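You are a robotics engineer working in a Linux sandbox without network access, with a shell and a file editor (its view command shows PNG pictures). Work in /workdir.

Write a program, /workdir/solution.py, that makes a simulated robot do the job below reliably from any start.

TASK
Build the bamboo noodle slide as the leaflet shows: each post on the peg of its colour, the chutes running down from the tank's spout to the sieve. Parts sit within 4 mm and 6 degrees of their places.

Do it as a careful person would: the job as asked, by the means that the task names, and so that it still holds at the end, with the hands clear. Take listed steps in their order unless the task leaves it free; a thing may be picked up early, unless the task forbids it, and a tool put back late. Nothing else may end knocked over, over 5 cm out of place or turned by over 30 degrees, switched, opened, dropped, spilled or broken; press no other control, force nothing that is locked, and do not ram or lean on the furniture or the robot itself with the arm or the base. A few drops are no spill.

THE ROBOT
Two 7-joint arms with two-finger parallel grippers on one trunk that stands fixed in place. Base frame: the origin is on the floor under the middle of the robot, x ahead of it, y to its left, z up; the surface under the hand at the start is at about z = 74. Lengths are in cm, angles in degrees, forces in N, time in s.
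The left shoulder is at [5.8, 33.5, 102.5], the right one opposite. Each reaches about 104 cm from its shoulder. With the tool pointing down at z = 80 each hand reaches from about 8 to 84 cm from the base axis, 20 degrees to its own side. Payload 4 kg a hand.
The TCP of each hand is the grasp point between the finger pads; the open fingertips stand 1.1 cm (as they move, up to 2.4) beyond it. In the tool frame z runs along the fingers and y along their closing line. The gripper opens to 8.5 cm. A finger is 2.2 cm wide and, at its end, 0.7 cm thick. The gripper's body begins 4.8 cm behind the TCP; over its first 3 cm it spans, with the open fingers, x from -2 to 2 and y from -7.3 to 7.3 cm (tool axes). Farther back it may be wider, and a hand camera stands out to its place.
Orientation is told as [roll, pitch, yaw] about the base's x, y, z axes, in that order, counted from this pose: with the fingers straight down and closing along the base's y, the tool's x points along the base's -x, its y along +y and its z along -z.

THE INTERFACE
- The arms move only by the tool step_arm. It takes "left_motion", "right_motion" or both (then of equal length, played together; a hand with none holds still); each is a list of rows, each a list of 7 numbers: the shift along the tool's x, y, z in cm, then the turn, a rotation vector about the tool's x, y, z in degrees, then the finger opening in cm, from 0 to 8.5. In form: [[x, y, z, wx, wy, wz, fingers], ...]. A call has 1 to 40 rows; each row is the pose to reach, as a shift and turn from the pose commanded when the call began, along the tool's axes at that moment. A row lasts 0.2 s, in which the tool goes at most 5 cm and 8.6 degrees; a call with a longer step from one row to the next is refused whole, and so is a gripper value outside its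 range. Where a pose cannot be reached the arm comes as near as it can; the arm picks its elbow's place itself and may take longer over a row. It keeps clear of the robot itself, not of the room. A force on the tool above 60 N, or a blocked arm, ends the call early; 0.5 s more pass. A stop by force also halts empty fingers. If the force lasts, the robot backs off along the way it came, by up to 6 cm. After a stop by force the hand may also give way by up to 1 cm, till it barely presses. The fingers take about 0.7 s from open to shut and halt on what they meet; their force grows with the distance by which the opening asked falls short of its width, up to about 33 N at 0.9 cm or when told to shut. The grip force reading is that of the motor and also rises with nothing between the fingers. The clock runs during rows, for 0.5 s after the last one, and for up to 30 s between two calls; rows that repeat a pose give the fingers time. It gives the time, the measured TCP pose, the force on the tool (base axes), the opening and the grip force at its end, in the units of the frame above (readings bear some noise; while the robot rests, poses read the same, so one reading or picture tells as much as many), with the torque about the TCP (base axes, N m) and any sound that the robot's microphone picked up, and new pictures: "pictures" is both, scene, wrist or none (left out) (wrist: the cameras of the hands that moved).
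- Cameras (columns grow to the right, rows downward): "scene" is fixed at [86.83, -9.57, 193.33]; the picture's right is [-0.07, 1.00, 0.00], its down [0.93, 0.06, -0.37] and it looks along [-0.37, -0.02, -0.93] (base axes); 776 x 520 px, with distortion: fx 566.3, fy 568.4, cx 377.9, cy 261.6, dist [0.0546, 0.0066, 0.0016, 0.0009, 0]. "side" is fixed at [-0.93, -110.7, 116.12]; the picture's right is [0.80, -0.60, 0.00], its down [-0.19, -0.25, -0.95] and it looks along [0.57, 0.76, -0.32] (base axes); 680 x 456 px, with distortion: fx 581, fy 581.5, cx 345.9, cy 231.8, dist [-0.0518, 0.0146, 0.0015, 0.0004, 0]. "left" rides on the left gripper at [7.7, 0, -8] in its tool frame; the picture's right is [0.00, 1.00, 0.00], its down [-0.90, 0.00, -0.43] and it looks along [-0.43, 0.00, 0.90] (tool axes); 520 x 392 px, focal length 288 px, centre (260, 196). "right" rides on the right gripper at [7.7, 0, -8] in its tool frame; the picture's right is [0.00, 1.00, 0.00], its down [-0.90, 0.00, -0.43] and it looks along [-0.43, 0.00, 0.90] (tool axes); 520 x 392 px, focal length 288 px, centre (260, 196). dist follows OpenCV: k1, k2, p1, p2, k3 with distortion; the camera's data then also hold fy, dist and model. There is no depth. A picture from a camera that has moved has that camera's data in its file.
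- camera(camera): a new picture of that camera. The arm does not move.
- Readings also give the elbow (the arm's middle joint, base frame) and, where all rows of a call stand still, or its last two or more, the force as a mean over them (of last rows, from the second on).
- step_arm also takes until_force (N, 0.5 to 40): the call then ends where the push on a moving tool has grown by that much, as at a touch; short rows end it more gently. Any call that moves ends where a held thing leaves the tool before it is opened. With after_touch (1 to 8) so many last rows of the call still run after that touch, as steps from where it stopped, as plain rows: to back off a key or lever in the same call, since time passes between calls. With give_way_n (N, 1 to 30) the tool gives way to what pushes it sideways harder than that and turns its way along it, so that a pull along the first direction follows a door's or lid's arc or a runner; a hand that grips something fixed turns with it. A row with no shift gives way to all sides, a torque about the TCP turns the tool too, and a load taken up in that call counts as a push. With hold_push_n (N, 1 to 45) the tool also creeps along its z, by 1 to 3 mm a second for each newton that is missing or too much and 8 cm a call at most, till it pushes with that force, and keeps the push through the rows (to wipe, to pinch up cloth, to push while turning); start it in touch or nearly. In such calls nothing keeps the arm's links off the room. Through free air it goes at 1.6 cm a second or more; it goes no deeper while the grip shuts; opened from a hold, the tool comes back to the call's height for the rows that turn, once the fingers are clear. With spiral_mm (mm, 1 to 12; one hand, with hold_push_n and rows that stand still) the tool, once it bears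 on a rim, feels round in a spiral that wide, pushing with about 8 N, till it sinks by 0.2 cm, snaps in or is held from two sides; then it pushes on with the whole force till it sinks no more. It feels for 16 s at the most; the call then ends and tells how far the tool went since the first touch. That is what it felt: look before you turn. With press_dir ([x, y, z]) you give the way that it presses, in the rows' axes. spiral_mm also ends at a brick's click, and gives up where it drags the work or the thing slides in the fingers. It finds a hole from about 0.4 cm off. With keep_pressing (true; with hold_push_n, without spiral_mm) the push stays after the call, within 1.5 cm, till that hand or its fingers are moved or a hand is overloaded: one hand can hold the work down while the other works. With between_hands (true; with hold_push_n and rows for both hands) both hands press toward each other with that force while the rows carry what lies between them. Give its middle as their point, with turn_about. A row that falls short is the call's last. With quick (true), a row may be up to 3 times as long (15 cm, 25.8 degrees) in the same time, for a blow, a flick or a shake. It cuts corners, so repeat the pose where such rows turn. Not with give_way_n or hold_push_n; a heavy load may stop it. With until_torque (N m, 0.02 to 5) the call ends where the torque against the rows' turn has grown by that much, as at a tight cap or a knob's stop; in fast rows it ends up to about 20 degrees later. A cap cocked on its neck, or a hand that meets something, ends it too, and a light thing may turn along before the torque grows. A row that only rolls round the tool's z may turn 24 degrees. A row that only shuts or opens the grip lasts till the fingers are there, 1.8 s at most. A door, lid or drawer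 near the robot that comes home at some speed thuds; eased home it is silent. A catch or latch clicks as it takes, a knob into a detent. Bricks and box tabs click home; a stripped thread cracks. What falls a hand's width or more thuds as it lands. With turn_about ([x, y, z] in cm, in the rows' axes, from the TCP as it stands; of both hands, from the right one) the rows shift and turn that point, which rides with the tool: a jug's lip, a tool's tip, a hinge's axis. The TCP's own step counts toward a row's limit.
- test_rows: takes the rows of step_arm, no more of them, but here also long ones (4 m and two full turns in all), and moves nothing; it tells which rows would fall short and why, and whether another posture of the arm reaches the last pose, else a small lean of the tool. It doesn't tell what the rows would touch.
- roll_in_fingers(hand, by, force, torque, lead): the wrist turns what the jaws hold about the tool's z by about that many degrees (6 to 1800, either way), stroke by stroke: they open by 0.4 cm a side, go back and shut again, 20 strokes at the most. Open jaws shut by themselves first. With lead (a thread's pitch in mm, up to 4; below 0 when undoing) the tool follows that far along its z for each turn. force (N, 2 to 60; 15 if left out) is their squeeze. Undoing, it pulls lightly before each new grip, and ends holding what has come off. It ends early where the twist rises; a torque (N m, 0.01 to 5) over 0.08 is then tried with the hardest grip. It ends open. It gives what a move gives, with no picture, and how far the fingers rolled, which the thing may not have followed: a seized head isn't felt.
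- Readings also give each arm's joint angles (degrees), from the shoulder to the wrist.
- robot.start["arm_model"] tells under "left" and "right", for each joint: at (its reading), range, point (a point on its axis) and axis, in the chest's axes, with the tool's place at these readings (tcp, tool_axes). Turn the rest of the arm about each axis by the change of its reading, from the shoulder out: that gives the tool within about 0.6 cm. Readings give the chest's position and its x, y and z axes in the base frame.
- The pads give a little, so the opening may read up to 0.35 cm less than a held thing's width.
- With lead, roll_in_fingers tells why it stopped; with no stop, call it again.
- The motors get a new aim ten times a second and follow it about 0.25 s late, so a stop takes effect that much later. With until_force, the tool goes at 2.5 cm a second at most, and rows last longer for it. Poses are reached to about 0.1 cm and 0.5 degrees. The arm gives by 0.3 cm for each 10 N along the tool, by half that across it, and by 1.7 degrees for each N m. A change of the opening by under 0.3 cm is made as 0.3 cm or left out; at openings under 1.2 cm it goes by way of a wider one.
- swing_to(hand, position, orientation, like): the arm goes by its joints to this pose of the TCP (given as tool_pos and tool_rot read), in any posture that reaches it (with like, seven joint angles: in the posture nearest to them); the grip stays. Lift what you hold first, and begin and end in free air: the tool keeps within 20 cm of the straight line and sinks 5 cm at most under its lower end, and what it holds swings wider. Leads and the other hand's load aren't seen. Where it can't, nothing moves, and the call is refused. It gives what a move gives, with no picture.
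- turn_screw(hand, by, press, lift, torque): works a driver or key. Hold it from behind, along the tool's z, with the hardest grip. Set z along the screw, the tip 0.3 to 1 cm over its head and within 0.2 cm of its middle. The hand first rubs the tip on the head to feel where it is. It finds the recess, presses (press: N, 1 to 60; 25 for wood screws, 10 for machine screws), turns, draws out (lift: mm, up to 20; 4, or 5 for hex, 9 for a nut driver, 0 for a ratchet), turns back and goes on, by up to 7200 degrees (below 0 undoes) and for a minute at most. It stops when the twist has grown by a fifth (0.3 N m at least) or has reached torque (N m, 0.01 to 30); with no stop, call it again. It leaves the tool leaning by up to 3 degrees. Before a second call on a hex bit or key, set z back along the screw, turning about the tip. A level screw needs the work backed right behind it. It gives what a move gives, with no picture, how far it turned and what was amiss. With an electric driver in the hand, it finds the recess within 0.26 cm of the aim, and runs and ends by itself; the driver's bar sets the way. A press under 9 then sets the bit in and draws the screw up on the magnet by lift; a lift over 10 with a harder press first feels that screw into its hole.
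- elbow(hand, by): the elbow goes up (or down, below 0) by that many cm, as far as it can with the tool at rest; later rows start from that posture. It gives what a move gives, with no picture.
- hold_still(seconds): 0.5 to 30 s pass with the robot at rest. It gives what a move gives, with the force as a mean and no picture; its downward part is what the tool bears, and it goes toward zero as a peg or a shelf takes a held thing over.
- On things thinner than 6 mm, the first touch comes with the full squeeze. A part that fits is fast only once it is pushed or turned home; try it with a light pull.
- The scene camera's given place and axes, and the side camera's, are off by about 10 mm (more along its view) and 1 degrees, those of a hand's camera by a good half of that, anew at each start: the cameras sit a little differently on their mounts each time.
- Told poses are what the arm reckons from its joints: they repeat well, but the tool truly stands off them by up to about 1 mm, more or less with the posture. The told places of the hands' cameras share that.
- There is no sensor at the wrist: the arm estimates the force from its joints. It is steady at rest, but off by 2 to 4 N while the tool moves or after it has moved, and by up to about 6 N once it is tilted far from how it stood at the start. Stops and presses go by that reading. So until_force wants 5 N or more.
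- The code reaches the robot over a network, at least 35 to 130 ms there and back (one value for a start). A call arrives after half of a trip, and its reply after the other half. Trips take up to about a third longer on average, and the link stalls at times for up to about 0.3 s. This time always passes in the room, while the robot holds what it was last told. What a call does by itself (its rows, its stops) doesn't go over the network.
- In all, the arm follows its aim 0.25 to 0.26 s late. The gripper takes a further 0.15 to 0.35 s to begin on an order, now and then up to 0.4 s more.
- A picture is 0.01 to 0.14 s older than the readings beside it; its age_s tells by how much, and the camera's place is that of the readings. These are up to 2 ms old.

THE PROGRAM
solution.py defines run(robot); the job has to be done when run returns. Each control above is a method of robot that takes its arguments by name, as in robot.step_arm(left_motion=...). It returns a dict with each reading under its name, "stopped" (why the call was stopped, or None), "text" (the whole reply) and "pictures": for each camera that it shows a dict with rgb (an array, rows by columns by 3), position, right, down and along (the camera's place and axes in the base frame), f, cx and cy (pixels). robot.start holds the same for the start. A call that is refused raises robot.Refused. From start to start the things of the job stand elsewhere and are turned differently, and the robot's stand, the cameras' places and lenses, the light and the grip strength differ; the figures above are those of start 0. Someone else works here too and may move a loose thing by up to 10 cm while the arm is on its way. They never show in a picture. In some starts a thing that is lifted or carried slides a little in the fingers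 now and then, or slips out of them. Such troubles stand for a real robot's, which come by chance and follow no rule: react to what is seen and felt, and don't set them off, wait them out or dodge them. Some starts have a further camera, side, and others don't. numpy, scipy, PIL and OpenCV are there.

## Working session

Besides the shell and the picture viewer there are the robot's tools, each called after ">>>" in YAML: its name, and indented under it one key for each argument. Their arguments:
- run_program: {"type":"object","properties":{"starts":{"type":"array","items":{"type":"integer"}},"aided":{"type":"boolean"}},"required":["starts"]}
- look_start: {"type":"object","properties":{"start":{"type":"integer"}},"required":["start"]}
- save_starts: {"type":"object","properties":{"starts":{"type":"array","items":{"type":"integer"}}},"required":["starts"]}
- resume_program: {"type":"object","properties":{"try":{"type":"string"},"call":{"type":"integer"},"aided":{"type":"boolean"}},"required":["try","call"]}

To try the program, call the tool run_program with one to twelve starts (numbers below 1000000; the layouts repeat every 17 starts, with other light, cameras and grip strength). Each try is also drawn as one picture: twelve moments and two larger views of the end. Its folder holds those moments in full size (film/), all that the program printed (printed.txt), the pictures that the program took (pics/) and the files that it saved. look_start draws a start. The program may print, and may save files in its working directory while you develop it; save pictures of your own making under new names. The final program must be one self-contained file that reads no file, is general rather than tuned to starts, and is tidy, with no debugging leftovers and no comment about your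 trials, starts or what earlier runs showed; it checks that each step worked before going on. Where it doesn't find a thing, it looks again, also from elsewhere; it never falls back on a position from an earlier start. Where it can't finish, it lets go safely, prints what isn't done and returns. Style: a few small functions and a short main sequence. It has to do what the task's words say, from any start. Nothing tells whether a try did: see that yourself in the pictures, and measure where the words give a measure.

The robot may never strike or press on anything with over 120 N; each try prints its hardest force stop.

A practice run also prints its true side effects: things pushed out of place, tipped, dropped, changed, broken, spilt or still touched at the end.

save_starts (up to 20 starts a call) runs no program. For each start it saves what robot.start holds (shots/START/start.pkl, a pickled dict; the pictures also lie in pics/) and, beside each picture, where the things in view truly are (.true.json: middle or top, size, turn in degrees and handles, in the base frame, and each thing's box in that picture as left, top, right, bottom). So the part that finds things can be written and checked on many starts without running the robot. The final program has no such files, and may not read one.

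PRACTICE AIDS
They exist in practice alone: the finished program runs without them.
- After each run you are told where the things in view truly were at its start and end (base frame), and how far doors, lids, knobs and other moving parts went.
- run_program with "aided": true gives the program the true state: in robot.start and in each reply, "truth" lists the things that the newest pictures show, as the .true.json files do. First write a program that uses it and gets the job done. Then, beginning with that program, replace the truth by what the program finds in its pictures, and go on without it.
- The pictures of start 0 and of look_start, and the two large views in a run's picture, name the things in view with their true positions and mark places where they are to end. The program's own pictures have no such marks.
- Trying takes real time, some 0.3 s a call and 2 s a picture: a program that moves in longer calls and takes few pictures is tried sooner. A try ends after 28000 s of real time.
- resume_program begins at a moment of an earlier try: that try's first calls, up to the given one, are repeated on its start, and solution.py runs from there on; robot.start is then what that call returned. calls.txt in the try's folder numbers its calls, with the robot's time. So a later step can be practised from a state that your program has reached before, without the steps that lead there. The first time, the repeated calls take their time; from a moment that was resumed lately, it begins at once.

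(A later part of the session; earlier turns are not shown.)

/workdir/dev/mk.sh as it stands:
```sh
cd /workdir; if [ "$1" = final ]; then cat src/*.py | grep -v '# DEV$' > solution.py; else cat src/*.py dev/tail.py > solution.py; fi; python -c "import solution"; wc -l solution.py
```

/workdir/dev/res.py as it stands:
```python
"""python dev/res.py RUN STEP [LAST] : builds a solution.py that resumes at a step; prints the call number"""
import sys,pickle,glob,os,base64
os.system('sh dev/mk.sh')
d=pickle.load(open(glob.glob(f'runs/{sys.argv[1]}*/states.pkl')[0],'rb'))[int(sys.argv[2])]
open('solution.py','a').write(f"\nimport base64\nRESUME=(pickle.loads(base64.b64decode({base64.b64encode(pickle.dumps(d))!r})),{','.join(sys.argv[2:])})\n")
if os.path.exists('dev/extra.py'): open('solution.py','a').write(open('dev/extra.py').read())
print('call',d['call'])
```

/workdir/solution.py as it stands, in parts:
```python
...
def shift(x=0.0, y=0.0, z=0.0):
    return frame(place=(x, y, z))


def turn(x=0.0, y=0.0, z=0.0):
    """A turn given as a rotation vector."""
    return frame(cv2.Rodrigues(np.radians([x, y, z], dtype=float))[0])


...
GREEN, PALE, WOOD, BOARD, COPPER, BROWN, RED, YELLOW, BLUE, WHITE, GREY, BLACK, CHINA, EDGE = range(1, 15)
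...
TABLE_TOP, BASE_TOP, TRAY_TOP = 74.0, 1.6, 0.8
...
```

```bash
cd /workdir; grep -v travel runs/035_start45/log.txt | cut -c1-250 | sed -n 7,60p
```

```text
[196 465s] staged push stopped in row 14 (right hand): the force on the tool changed by as much as was asked; the commanded pose now lies on the row's line, as far along as the tool got [ 2.01  0.12 -0.13  0.1  -0.3  -0.23]
[199 471s] STAGED
[205 487s] search 0.51 blue post [ 67.75 -27.52  75.15] yaw -87.5 tilt 90.4 
[205 487s] STEP 10
[205 487s] plan 10 right 4.2 blue post [ 67.75 -27.52  75.22] yaw 92.0 tilt 90.0 [ 66.47 -27.53  78.02   0.09 -10.    90.53] [ 63.47 -27.56  78.02   0.09 -10.    90.53] False
[207 511s] measure #4 0.56 [-0.01  0.06  0.   -0.   -0.    0.12] blue post [ 67.73 -27.46  75.22] yaw -89.4 tilt 90.0 
[208 514s] roll None [ 0.08 -0.02 -0.01 -0.    0.1  -0.17] [ 0.   0.8 -0.1]
[209 517s] rolled None [-0.   -0.09 -0.06 -0.    0.3  -0.17] [1.3 1.  0.7]
[216 533s] search 0.62 blue post [ 64.94 -27.57  75.15] yaw -95.4 tilt 90.7 
[216 533s] plan 10 right 0.0 blue post [51.02 10.42 81.1 ] yaw 180.0 tilt 0.0 [ 51.02  10.42  85.32  -0.     0.   239.98] [ 55.28 -19.01  86.12  -0.     0.   270.04] False
[218 542s] measure #5 0.51 [ 0.05 -0.11  0.    0.   -0.   -0.  ] blue post [51.07 10.31 81.1 ] yaw 180.0 tilt 0.0 
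[220 546s] grasp None 2.39 2.38 42.6 [-0.01  0.12 -0.04 -0.17  0.1  -0.22]
[223 552s] load #6 0.28 [-0.08  0.06  0.06  0.27  0.44  0.  ] 2.39 blue post [ 55.16 -19.07  86.1 ] yaw 180.0 tilt 0.5 
[223 552s] site #7 0.51 [ 0.01 -0.02  0.    0.    0.    0.11] base [ 47.06 -24.07  75.71] yaw -89.9 tilt 0.0 
[225 558s] touch True -0.06 [-0.2  2.3  0.4] [-0.   -0.02 -0.06  0.06 -0.18 -0.17]
[228 561s] placed #8 10 0.42 [ 0.01 -0.05  0.    0.   -0.   -0.  ] [ 0.01 -0.05  0.  ] blue post [ 55.3  -19.08  81.9 ] yaw -89.9 tilt 0.0 
[228 561s] STEP 11
[228 561s] plan 11 right 13.5 blue post [ 64.94 -27.57  75.22] yaw -95.4 tilt 90.0 [ 64.88 -22.51  77.06 -30.    -0.32  90.61] [ 54.84 -28.26  86.96 -57.92 -15.68 285.15] False
[230 583s] measure #9 0.71 [-0.01  0.01 -0.    0.   -0.    0.1 ] blue post [ 64.92 -27.56  75.22] yaw 90.7 tilt 90.0 
[232 587s] grasp None 2.32 2.38 43.3 [-0.05  0.03 -0.04  0.2   0.    0.11]
[235 598s] load #10 0.56 [-0.07  0.04  0.09 -0.04  0.39  0.13] 2.32 blue post [ 55.39 -30.15  86.01] yaw -74.6 tilt 0.3 
[235 598s] site #11 0.41 [-0.06  0.03 -0.    0.   -0.   -0.13] base [ 47.02 -24.02  75.71] yaw -90.0 tilt 0.0 
[237 603s] touch True 0.08 [-2.2 -0.3  0.2] [0.01 0.01 0.08 0.06 0.1  0.05]
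[240 607s] placed #12 11 0.4 [ 0.04 -0.05  0.   -0.    0.   -0.  ] [ 0.04 -0.05  0.  ] blue post [ 55.3  -30.04  81.9 ] yaw -90.0 tilt 0.0 
[240 607s] CRASH Traceback (most recent call last):   File "solution.py", line 2048, in run     try: real_run(Proxy(robot))          ~~~~~~~~^^^^^^^^^^^^^^   File "solution.py", line 1983, in run     build(bench, robot.Refused)     ~~~~~^^^^^^^^^^^^^
[240 607s] cpu 50.890531601
```

```bash
cd /workdir; export OMP_NUM_THREADS=1 OPENBLAS_NUM_THREADS=1
python dev/res.py 030_start45 10 11; cat dev/stage_roll.py >> solution.py
cat >> solution.py <<'EOF'
BAND = BLUE
def WHERE(bench):
    return shift(63.9, -24, TABLE_TOP) @ turn(z=90), np.array([-1., 0, 0]), 3.2
EOF
python -c "import solution"
```

```text
2051 solution.py
call 180
```

>>> resume_program:
  try: "030_start45"
  call: 180

```text
start 45: the program ran to its end; ended at 584 s after 63 calls; force stops 0; side effects: none; picture: runs/036_start45/film.png
truly, at the start (base frame, cm): noodle slide base middle [47.0, -24.0, 75.7], turned -90.0 degrees; red-banded bamboo post middle [48.0, -3.0, 77.3], turned -125.0 degrees; red-banded bamboo post middle [73.4, 2.2, 76.5], turned -145.0 degrees; yellow-banded bamboo post middle [51.0, 4.2, 79.2], turned -90.0 degrees; yellow-banded bamboo post middle [29.7, -19.8, 78.4], turned 52.0 degrees; blue-banded bamboo post middle [51.0, 10.4, 81.1], turned -90.0 degrees; blue-banded bamboo post middle [57.8, 10.4, 81.1], turned -90.0 degrees; white-banded bamboo post middle [51.0, 16.6, 82.8], turned -90.0 degrees; white-banded bamboo post middle [57.8, 16.6, 82.8], turned -90.0 degrees; bamboo chute middle [46.5, -53.7, 77.2], turned 92.0 degrees; bamboo chute middle [53.3, -53.5, 77.2], turned 92.0 degrees; bamboo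 chute middle [60.1, -53.3, 77.2], turned -88.0 degrees; bamboo water tank middle [57.0, 28.0, 78.0], turned -80.0 degrees; cane spout middle [64.8, 17.1, 74.6], turned -3.0 degrees; tank lid middle [29.7, 5.9, 75.8], turned 2.0 degrees; striped dipping cup middle [44.9, 9.6, 77.1], turned 8.0 degrees
truly, at the end (base frame, cm): noodle slide base middle [47.0, -24.0, 75.7], turned -90.0 degrees; red-banded bamboo post middle [37.9, -33.1, 78.1], turned 177.0 degrees; red-banded bamboo post middle [37.9, -22.1, 78.1], turned -173.0 degrees; yellow-banded bamboo post middle [53.4, -34.5, 80.0], turned -90.0 degrees; yellow-banded bamboo post middle [42.4, -34.5, 80.0], turned 36.0 degrees; blue-banded bamboo post middle [55.2, -19.0, 81.9], turned -90.0 degrees; blue-banded bamboo post middle [55.2, -30.0, 81.9], turned -180.0 degrees; white-banded bamboo post middle [51.0, 16.6, 82.8], turned -90.0 degrees; white-banded bamboo post middle [57.8, 16.6, 82.8], turned -90.0 degrees; bamboo chute middle [37.9, -27.7, 82.0], turned 90.0 degrees; bamboo chute middle [53.3, -53.5, 77.2], turned 92.0 degrees; bamboo chute middle [47.9, -34.5, 85.8], turned -180.0 degrees; bamboo water tank middle [57.0, 28.0, 78.0], turned -80.0 degrees; cane spout middle [64.8, 17.1, 74.6], turned -3.0 degrees; tank lid middle [29.7, 5.9, 75.8], turned 2.0 degrees; striped dipping cup middle [46.7, -28.0, 77.9], turned -38.0 degrees
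ild(bench, robot.Refused)
    ~~~~~^^^^^^^^^^^^^^^^^^^^^^
  File "solution.py", line 1954, in build
    advance(bench)
    ~~~~~~~^^^^^^^
  File "solution.py", line 2088, in advance
    return real_advance(bench)
  File "solution.py", line 1924, in advance
    checkpoint(bench, bench.to_do()[0] if bench.to_do() else 18)  # DEV
    ~~~~~~~~~~^^^^^^^^^^^^^^^^^^^^^^^^^^^^^^^^^^^^^^^^^^^^^^^^^^
  File "solution.py", line 2033, in checkpoint
    if RESUME and len(RESUME) > 2 and index > RESUME[2]: raise SystemExit
                                                         ^^^^^^^^^^^^^^^^
SystemExit
```

```bash
cd /workdir; grep -v travel runs/036_start45/log.txt | cut -c1-250 | sed -n 5,60p
```

```text
[189 446s] down [ 0.07  0.06 -0.09 -0.32  0.49 -0.36]
[194 452s] measure #3 0.69 [-0.02  0.01 -0.02  0.92 -0.01  0.04] blue post [ 63.83 -24.03  75.29] yaw 179.3 tilt 89.4 
[196 462s] staged push None [-0.05 -0.   -0.11 -0.8   0.1   0.2 ]
[199 468s] STAGED
[205 482s] search 0.58 blue post [ 61.43 -24.12  75.07] yaw -179.2 tilt 91.0 
[205 482s] STEP 10
[205 482s] plan 10 right 0.0 blue post [51.02 10.42 81.1 ] yaw 180.0 tilt 0.0 [ 51.02  10.42  85.32  -0.     0.   239.98] [ 55.28 -19.01  86.12  -0.     0.   270.04] False
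[207 489s] measure #4 0.51 [ 0.05 -0.14  0.    0.   -0.    0.  ] blue post [51.07 10.28 81.1 ] yaw 180.0 tilt 0.0 
[209 494s] grasp None 2.39 2.38 42.8 [ 0.    0.12 -0.01  0.06  0.31 -0.12]
[212 500s] load #5 0.28 [-0.07  0.07  0.05  0.29  0.41  0.  ] 2.39 blue post [ 55.2  -19.12  85.96] yaw 180.0 tilt 0.6 
[212 500s] site #6 0.51 [-0.02 -0.04  0.    0.    0.    0.07] base [ 47.03 -24.09  75.71] yaw -89.9 tilt 0.0 
[214 506s] touch True -0.04 [-1.   1.3 -0.5] [ 0.03 -0.04 -0.04  0.09 -0.07 -0.13]
[217 509s] placed #7 10 0.41 [ 0.08 -0.02  0.    0.   -0.   -0.  ] [ 0.08 -0.02  0.  ] blue post [ 55.34 -19.07  81.9 ] yaw -89.9 tilt 0.0 
[217 509s] STEP 11
[217 509s] plan 11 right 18.5 blue post [ 61.43 -24.12  75.27] yaw -179.2 tilt 91.0 [ 62.05 -22.25  77.52  -1.14  15.52 270.34] [ 63.95 -70.69  82.12  45.   -77.94 210.  ] True
[219 531s] measure #8 0.53 [ 0.05  0.01 -0.15  1.3   0.01 -0.32] blue post [ 61.51 -24.1   75.26] yaw -179.9 tilt 89.7 
[221 535s] grasp None 2.24 2.3 41.5 [-0.1   0.03 -0.08 -1.04  0.32  0.08]
[225 546s] load #9 0.65 [-0.06  0.1   0.05 -0.03 -1.35 -0.17] 2.24 blue post [ 65.93 -69.59  82.6 ] yaw 90.1 tilt 1.3 
[227 549s] down [ 0.02 -0.03 -0.03  0.09 -0.26  0.2 ]
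[230 552s] plan 11 right 0.4 blue post [ 66.25 -69.38  80.3 ] yaw 90.2 tilt 0.0 [ 66.25 -69.19  84.49 -15.    -0.05  90.2 ] [ 55.28 -29.86  86.09 -15.    -0.03  90.11] False
[233 562s] measure #10 0.68 [-0.06  0.02  0.   -0.   -0.   -0.  ] blue post [ 66.19 -69.35  80.3 ] yaw 90.2 tilt 0.0 
[235 566s] grasp None 2.39 2.38 42.7 [ 0.11 -0.07  0.01 -0.1  -0.39 -0.1 ]
[238 574s] load #11 0.45 [-0.11  0.01  0.05  0.04  0.54  0.03] 2.39 blue post [ 56.59 -27.82  85.86] yaw 90.2 tilt 0.5 
[238 574s] site #12 0.59 [-0.06  0.06 -0.   -0.   -0.   -0.09] base [ 46.97 -24.01  75.71] yaw -90.0 tilt 0.0 
[240 580s] touch True -0.06 [-0.5 -1.3 -0.4] [ 0.02 -0.03 -0.06  0.26 -0.14  0.09]
[243 584s] placed #13 11 0.7 [ 0.01  0.04 -0.   -0.    0.   -0.  ] [ 0.01  0.04 -0.  ] blue post [ 55.22 -29.94  81.9 ] yaw -90.0 tilt 0.0 
[243 584s] CRASH Traceback (most recent call last):   File "solution.py", line 2048, in run     try: real_run(Proxy(robot))          ~~~~~~~~^^^^^^^^^^^^^^   File "solution.py", line 1983, in run     build(bench, robot.Refused)     ~~~~~^^^^^^^^^^^^^
[243 584s] cpu 32.200018008
```

```bash
cd /workdir; grep -E "STEP|TROUBLE" runs/030_start54/log.txt | cut -c1-200; grep -v travel runs/030_start54/log.txt | awk '/STEP 8/{f=1} f' | cut -c1-220 | head -50
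```

```text
[38 92s] STEP 0
[50 147s] STEP 1
[62 168s] STEP 2
[74 192s] STEP 3
[86 220s] STEP 4
[99 253s] STEP 5
[111 276s] STEP 6
[124 310s] STEP 7
[137 342s] STEP 8
[170 422s] TROUBLE 8 the right hand was stopped on its way
[218 561s] STEP 9
[236 613s] STEP 10
[248 653s] STEP 11
[260 695s] STEP 12
[272 731s] STEP 13
[284 769s] STEP 14
[284 769s] TROUBLE 14 the chute cannot be reached
[317 854s] TROUBLE 14 the chute cannot be reached
[353 970s] TROUBLE 14 the chute cannot be reached
[388 1083s] TROUBLE 14 the chute cannot be reached
[422 1188s] TROUBLE 14 the chute cannot be reached
[456 1299s] TROUBLE 14 the chute cannot be reached
[491 1414s] TROUBLE 14 the chute cannot be reached
[526 1527s] TROUBLE 14 the chute cannot be reached
[560 1633s] TROUBLE 14 the chute cannot be reached
[597 1755s] TROUBLE 14 the chute cannot be reached
[632 1860s] TROUBLE 14 the chute cannot be reached
[666 1970s] TROUBLE 14 the chute cannot be reached
[137 342s] STEP 8
[137 342s] plan 8 right 2.9 chute [ 45.93 -54.13  77.27] yaw 88.9 tilt 0.0 [ 45.96 -52.46  79.65  -0.     0.   268.9 ] [ 40.   -25.5   84.45  -0.    -0.   270.05] False
[141 357s] measure #34 0.6 [ 0.02  0.02  0.    0.   -0.    0.03] chute [ 45.94 -54.12  77.27] yaw 88.9 tilt 0.0 
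[143 362s] grasp None 4.15 4.16 21.7 [ 0.    0.03 -0.    0.   -0.    0.13]
[146 368s] load #35 0.39 [-0.17  0.1   1.64 -3.85 27.07 -0.64] 4.21 chute [ 33.31 -30.07  83.4 ] yaw 91.9 tilt 27.6 
[146 368s] site #36 0.35 [ 0.15  0.05 -0.   -0.    0.   -0.14] base [ 49.27 -23.47  75.71] yaw -90.0 tilt 0.0 
[146 368s] support #37 0.37 [ 0.01  0.02 -0.   -0.   -0.    0.  ] red post [ 40.15 -32.56  78.1 ] yaw -90.0 tilt 0.0 
[146 368s] support #38 0.36 [ 0.02 -0.02 -0.   -0.   -0.    0.  ] red post [ 40.18 -21.54  78.1 ] yaw -90.0 tilt 0.0 
[148 374s] touch True 0.47 [ 0.2 -0.1  0.6] [ 0.04 -0.06  0.47 -0.33 -0.    0.08]
[149 376s] press 0.44 [-0.6 -1.5 11.6] [ 0.09 -0.01  0.44 -0.43 -0.18 -0.03]
[150 376s] load #39 0.42 [-0.18 -0.08 -0.59  2.56  0.49  0.33] 4.21 chute [ 40.02 -27.01  83.12] yaw 88.3 tilt 1.9 
[150 376s] legs [-0.35  0.12  1.05 -0.05  0.11  1.05]
[153 380s] load #40 0.41 [ 0.3  -0.11  0.64 -3.24 -4.07  3.49] 4.21 chute [ 40.04 -27.26  82.62] yaw 86.8 tilt 4.9 
[153 380s] legs [-0.34 -0.24  0.94  0.24 -0.28  0.16]
[153 380s] MISS (0, 0)
[156 387s] load #41 0.43 [ 0.08  0.02 -0.    0.2  -0.47  0.03] 4.21 chute [ 48.13 -27.05  85.43] yaw 90.1 tilt 0.5 
[156 387s] site #42 0.39 [-0.06  0.    0.   -0.    0.   -0.03] base [ 49.21 -23.48  75.71] yaw -90.1 tilt 0.0 
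[156 387s] support #43 0.28 [ 0.01 -0.04  0.   -0.    0.   -0.  ] red post [ 40.1 -32.6  78.1] yaw -90.1 tilt 0.0 
[156 387s] support #44 0.42 [-0.03 -0.03 -0.    0.    0.    0.  ] red post [ 40.09 -21.57  78.1 ] yaw -90.1 tilt 0.0 
[158 394s] touch True 1.01 [ 0.2 -0.6 -0.6] [ 0.03  0.    1.01 -0.12 -0.07 -0.12]
[158 394s] MISS (0, 0)
[161 399s] load #45 0.46 [ 0.4  -0.13 -0.34 -3.43  0.48  1.44] 4.21 chute [ 48.16 -26.56  85.63] yaw 90.0 tilt 3.8 
[161 399s] site #46 0.39 [ 0.03  0.01  0.   -0.   -0.   -0.08] base [ 49.24 -23.48  75.71] yaw -90.1 tilt 0.0 
[161 399s] support #47 0.26 [-0.   -0.03  0.   -0.    0.    0.  ] red post [ 40.12 -32.62  78.1 ] yaw -90.1 tilt 0.0 
[161 399s] support #48 0.4 [-0.02 -0.01 -0.    0.    0.   -0.  ] red post [ 40.11 -21.58  78.1 ] yaw -90.1 tilt 0.0 
[163 406s] touch True 1.05 [ 0.5 -0.2 -0.5] [-0.02 -0.03  1.05 -0.05 -0.04  0.14]
[163 406s] MISS (0.19, 90)
[166 411s] load #49 0.46 [-0.03 -0.01  0.   -0.26  0.52  0.08] 4.21 chute [ 48.15 -27.2   85.39] yaw 89.7 tilt 0.5 
[166 411s] site #50 0.39 [-0.03 -0.02 -0.   -0.   -0.   -0.02] base [ 49.21 -23.51  75.71] yaw -90.2 tilt 0.0 
[166 411s] support #51 0.27 [ 0.   -0.02  0.   -0.    0.    0.  ] red post [ 40.09 -32.66  78.1 ] yaw -90.2 tilt 0.0 
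[166 411s] support #52 0.34 [ 0.  0. -0.  0.  0. -0.] red post [ 40.08 -21.6   78.1 ] yaw -90.2 tilt 0.0 
[168 417s] touch True 1.07 [ 0.7 -1.4  1.3] [ 0.05  0.02  1.07  0.05 -0.14  0.03]
[168 417s] MISS (0.19, 270)
[170 422s] TROUBLE 8 the right hand was stopped on its way
[176 435s] search 0.29 chute [ 52.75 -29.53  77.37] yaw 80.5 tilt 79.9 
[204 499s] search 0.28 chute [ 52.71 -29.49  77.36] yaw 80.3 tilt 80.9 
[204 499s] plan 8 right 3.5 chute [ 52.75 -54.26  77.27] yaw 89.0 tilt 0.0 [ 52.78 -52.59  79.65   0.    -0.   268.96] [ 40.09 -25.53  84.45  -0.    -0.   270.04] False
[207 539s] measure #53 0.6 [-0.03  0.01 -0.   -0.    0.   -0.05] chute [ 52.72 -54.25  77.27] yaw 88.9 tilt 0.0 
[209 544s] grasp None 4.15 4.16 22.1 [ 0.03  0.06 -0.06  0.    0.1   0.01]
[212 551s] load #54 0.62 [-0.07 -0.01  0.08 -0.19  1.49 -0.17] 4.15 chute [ 33.07 -31.22  85.33] yaw 90.5 tilt 1.5 
[212 551s] site #55 0.37 [ 0.06  0.01 -0.   -0.    0.    0.  ] base [ 49.27 -23.49  75.71] yaw -90.2 tilt 0.0 
[212 551s] support #56 0.38 [ 0.    0.06 -0.   -0.   -0.    0.  ] red post [ 40.15 -32.59  78.1 ] yaw -90.2 tilt 0.0 
[212 551s] support #57 0.37 [ 0.01  0.   -0.   -0.    0.    0.  ] red post [ 40.15 -21.58  78.1 ] yaw -90.2 tilt 0.0 
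[214 557s] touch True -0.18 [-1.7  0.6  0.7] [-0.01  0.07 -0.18 -0.41 -0.18 -0.  ]
[215 557s] load #58 0.54 [ 0.07 -0.04 -0.15 -0.45  0.81  0.06] 4.15 chute [ 40.12 -26.99  82.02] yaw 89.9 tilt 0.7 
[215 557s] legs [-0.02  0.18 -0.09 -0.01  0.18 -0.01]
[218 561s] placed #59 8 0.56 [-0.1   0.13  0.    0.   -0.   -0.16] [-0.1   0.13  0.  ] chute [ 40.05 -27.03  82.07] yaw 89.8 tilt 0.0 
[218 561s] STEP 9
[218 561s] plan 9 right 0.0 chute [ 59.54 -54.32  77.27] yaw -91.2 tilt 0.0 [ 59.57 -52.8   79.65   0.     0.   268.83] [ 51.73 -34.04  88.25  -0.    -0.   179.69] False
[220 582s] measure #60 0.63 [-0.02 -0.01  0.   -0.   -0.    0.07] chute [ 59.53 -54.33  77.27] yaw -91.1 tilt 0.0 
```

```bash
cd /workdir; export OMP_NUM_THREADS=1 OPENBLAS_NUM_THREADS=1; python dev/res.py 030_start54 14
```

```text
2051 solution.py
call 284
```

>>> resume_program:
  try: "030_start54"
  call: 284

```text
start 54: the program ran to its end; ended at 1132 s after 151 calls; force stops 0; side effects: none; picture: runs/037_start54/film.png
truly, at the start (base frame, cm): noodle slide base middle [49.2, -23.6, 75.7], turned -90.0 degrees; red-banded bamboo post middle [51.0, -2.0, 77.3], turned -90.0 degrees; red-banded bamboo post middle [33.5, 0.4, 77.3], turned -140.0 degrees; yellow-banded bamboo post middle [51.0, 4.2, 79.2], turned -90.0 degrees; yellow-banded bamboo post middle [63.7, 23.0, 78.4], turned -44.0 degrees; blue-banded bamboo post middle [51.0, 10.4, 81.1], turned -90.0 degrees; blue-banded bamboo post middle [57.8, 10.4, 81.1], turned -90.0 degrees; white-banded bamboo post middle [51.0, 16.6, 82.8], turned -90.0 degrees; white-banded bamboo post middle [57.8, 16.6, 82.8], turned -90.0 degrees; bamboo chute middle [45.9, -54.2, 77.2], turned 89.0 degrees;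 bamboo chute middle [52.6, -54.3, 77.2], turned 89.0 degrees; bamboo chute middle [59.4, -54.5, 77.2], turned -91.0 degrees; bamboo water tank middle [40.5, 29.1, 78.0], turned 58.0 degrees; cane spout middle [44.2, 14.5, 75.4], turned 33.0 degrees; tank lid middle [35.2, 6.7, 76.1], turned -90.0 degrees; striped dipping cup middle [43.2, 6.7, 77.1], turned -90.0 degrees
truly, at the end (base frame, cm): noodle slide base middle [49.2, -23.6, 75.7], turned -90.0 degrees; red-banded bamboo post middle [40.0, -21.7, 78.1], turned -90.0 degrees; red-banded bamboo post middle [40.0, -32.6, 78.1], turned -50.0 degrees; yellow-banded bamboo post middle [55.6, -34.1, 80.0], turned -90.0 degrees; yellow-banded bamboo post middle [44.6, -34.0, 80.0], turned -14.0 degrees; blue-banded bamboo post middle [57.4, -18.6, 81.9], turned -90.0 degrees; blue-banded bamboo post middle [57.4, -29.6, 81.9], turned 75.0 degrees; white-banded bamboo post middle [54.8, -11.4, 83.6], turned -105.0 degrees; white-banded bamboo post middle [60.0, -11.4, 83.6], turned -91.0 degrees; bamboo chute middle [57.4, -24.1, 89.6], turned -90.0 degrees; bamboo chute middle [40.0, -27.2, 82.0], turned 90.0 degrees; bamboo chute middle [50.1, -34.1, 85.8], turned 180.0 degrees; bamboo water tank middle [57.4, -12.2, 94.6], turned -90.0 degrees; cane spout middle [57.4, -16.9, 93.9], turned -91.0 degrees; tank lid middle [57.5, -11.4, 99.2], turned -89.0 degrees; striped dipping cup middle [49.8, -19.7, 77.9], turned -91.0 degrees
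The slide is built.
```

```bash
cd /workdir; grep -E "STEP|TROUBLE|plan|search|MISS|cpu|gone" runs/037_start54/log.txt | cut -c1-230 | head -70
```

```text
[284 0s] STEP 14
[284 0s] plan 14 right 0.9 chute [ 50.14 -34.    85.87] yaw 180.0 tilt 0.0 [ 51.74 -34.    88.25  -0.    -0.   179.99] [ 51.6  -53.5   79.65   0.     0.   180.  ] True
[297 799s] STEP 9
[297 799s] plan 9 right 6.1 cup [ 48.94 -27.53  77.88] yaw -90.0 tilt 0.0 [ 48.94 -30.28  80.93   7.     0.   180.04] [ 46.06 -61.55  80.13  -4.95  -4.95  45.  ] True
[310 839s] STEP 2
[310 839s] plan 2 right 5.5 chute [ 52.72 -29.42  77.48] yaw 80.3 tilt 79.0 [ 50.18 -34.56  78.97  -0.    -0.   170.26] [ 42.5  -71.86  77.38   0.    -0.    90.  ] True
[323 873s] plan 2 right 1.4 cup [ 48.11 -63.45  77.08] yaw -90.2 tilt 0.0 [ 48.11 -63.45  80.11   0.     0.   134.79] [ 48.88 -27.51  80.91  -0.    -0.   210.04] False
[335 897s] plan 9 right 0.0 chute [ 50.   -53.43  77.27] yaw 179.9 tilt 0.0 [ 51.6  -53.43  79.65  -0.    -0.   179.89] [ 51.76 -33.9   88.25  -0.    -0.   180.26] False
[348 924s] plan 14 right 8.0 chute [ 48.04 -73.55  75.88] yaw -0.1 tilt 79.0 [ 42.54 -71.9   77.38   0.     0.    89.89] [ 41.27 -70.45  77.38   0.    -0.    45.  ] True
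[360 955s] plan 14 right 5.0 chute [ 44.   -75.46  75.88] yaw -45.0 tilt 79.0 [ 34.92 -71.4   77.53  31.13 -31.1   45.03] [ 38.7  -74.56  80.26 -35.     0.    90.  ] True
[373 984s] plan 14 right 0.0 chute [ 48.12 -75.48  76.56] yaw 0.7 tilt 3.4 [ 49.7  -75.32  78.94  -3.4   -0.26 180.66] [ 57.44 -25.64  92.05  -0.    -0.    90.02] False
[387 1016s] STEP 15
[387 1016s] plan 15 right 0.6 tank [40.49 29.2  78.  ] yaw 57.8 tilt 0.0 [ 40.16  28.31  80.92  17.7    9.32 117.76] [ 57.3  -11.13  97.52  -9.97 -17.34 330.11] False
[400 1048s] STEP 16
[400 1048s] plan 16 right 1.2 lid [35.2   6.75 76.09] yaw -180.0 tilt 0.0 [ 35.2    6.75  78.69   0.    -0.   180.01] [ 57.53 -11.32 101.89  -0.    -0.   240.12] False
[412 1076s] STEP 17
[412 1076s] plan 17 right 0.0 spout [44.21 14.5  75.37] yaw 122.8 tilt 90.0 [ 45.22  15.15  77.44   0.03   0.02 212.79] [ 57.33 -17.99  96.09  -0.    -0.    89.47] False
[435 1132s] cpu 86.372476889
```

```bash
cd /workdir; export OMP_NUM_THREADS=1 OPENBLAS_NUM_THREADS=1; sh dev/mk.sh final; awk 'length>120{print FILENAME": "FNR": "length}' solution.py; python -m pyflakes solution.py 2>&1 | head; sh dev/mk.sh; rm -rf /tmp/src_038; cp -r src /tmp/src_038; uptime
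```

```text
1963 solution.py
python3.13: No module named pyflakes
2051 solution.py
 01:14:43 up 13:43,  0 users,  load average: 0.03, 0.09, 0.08
```

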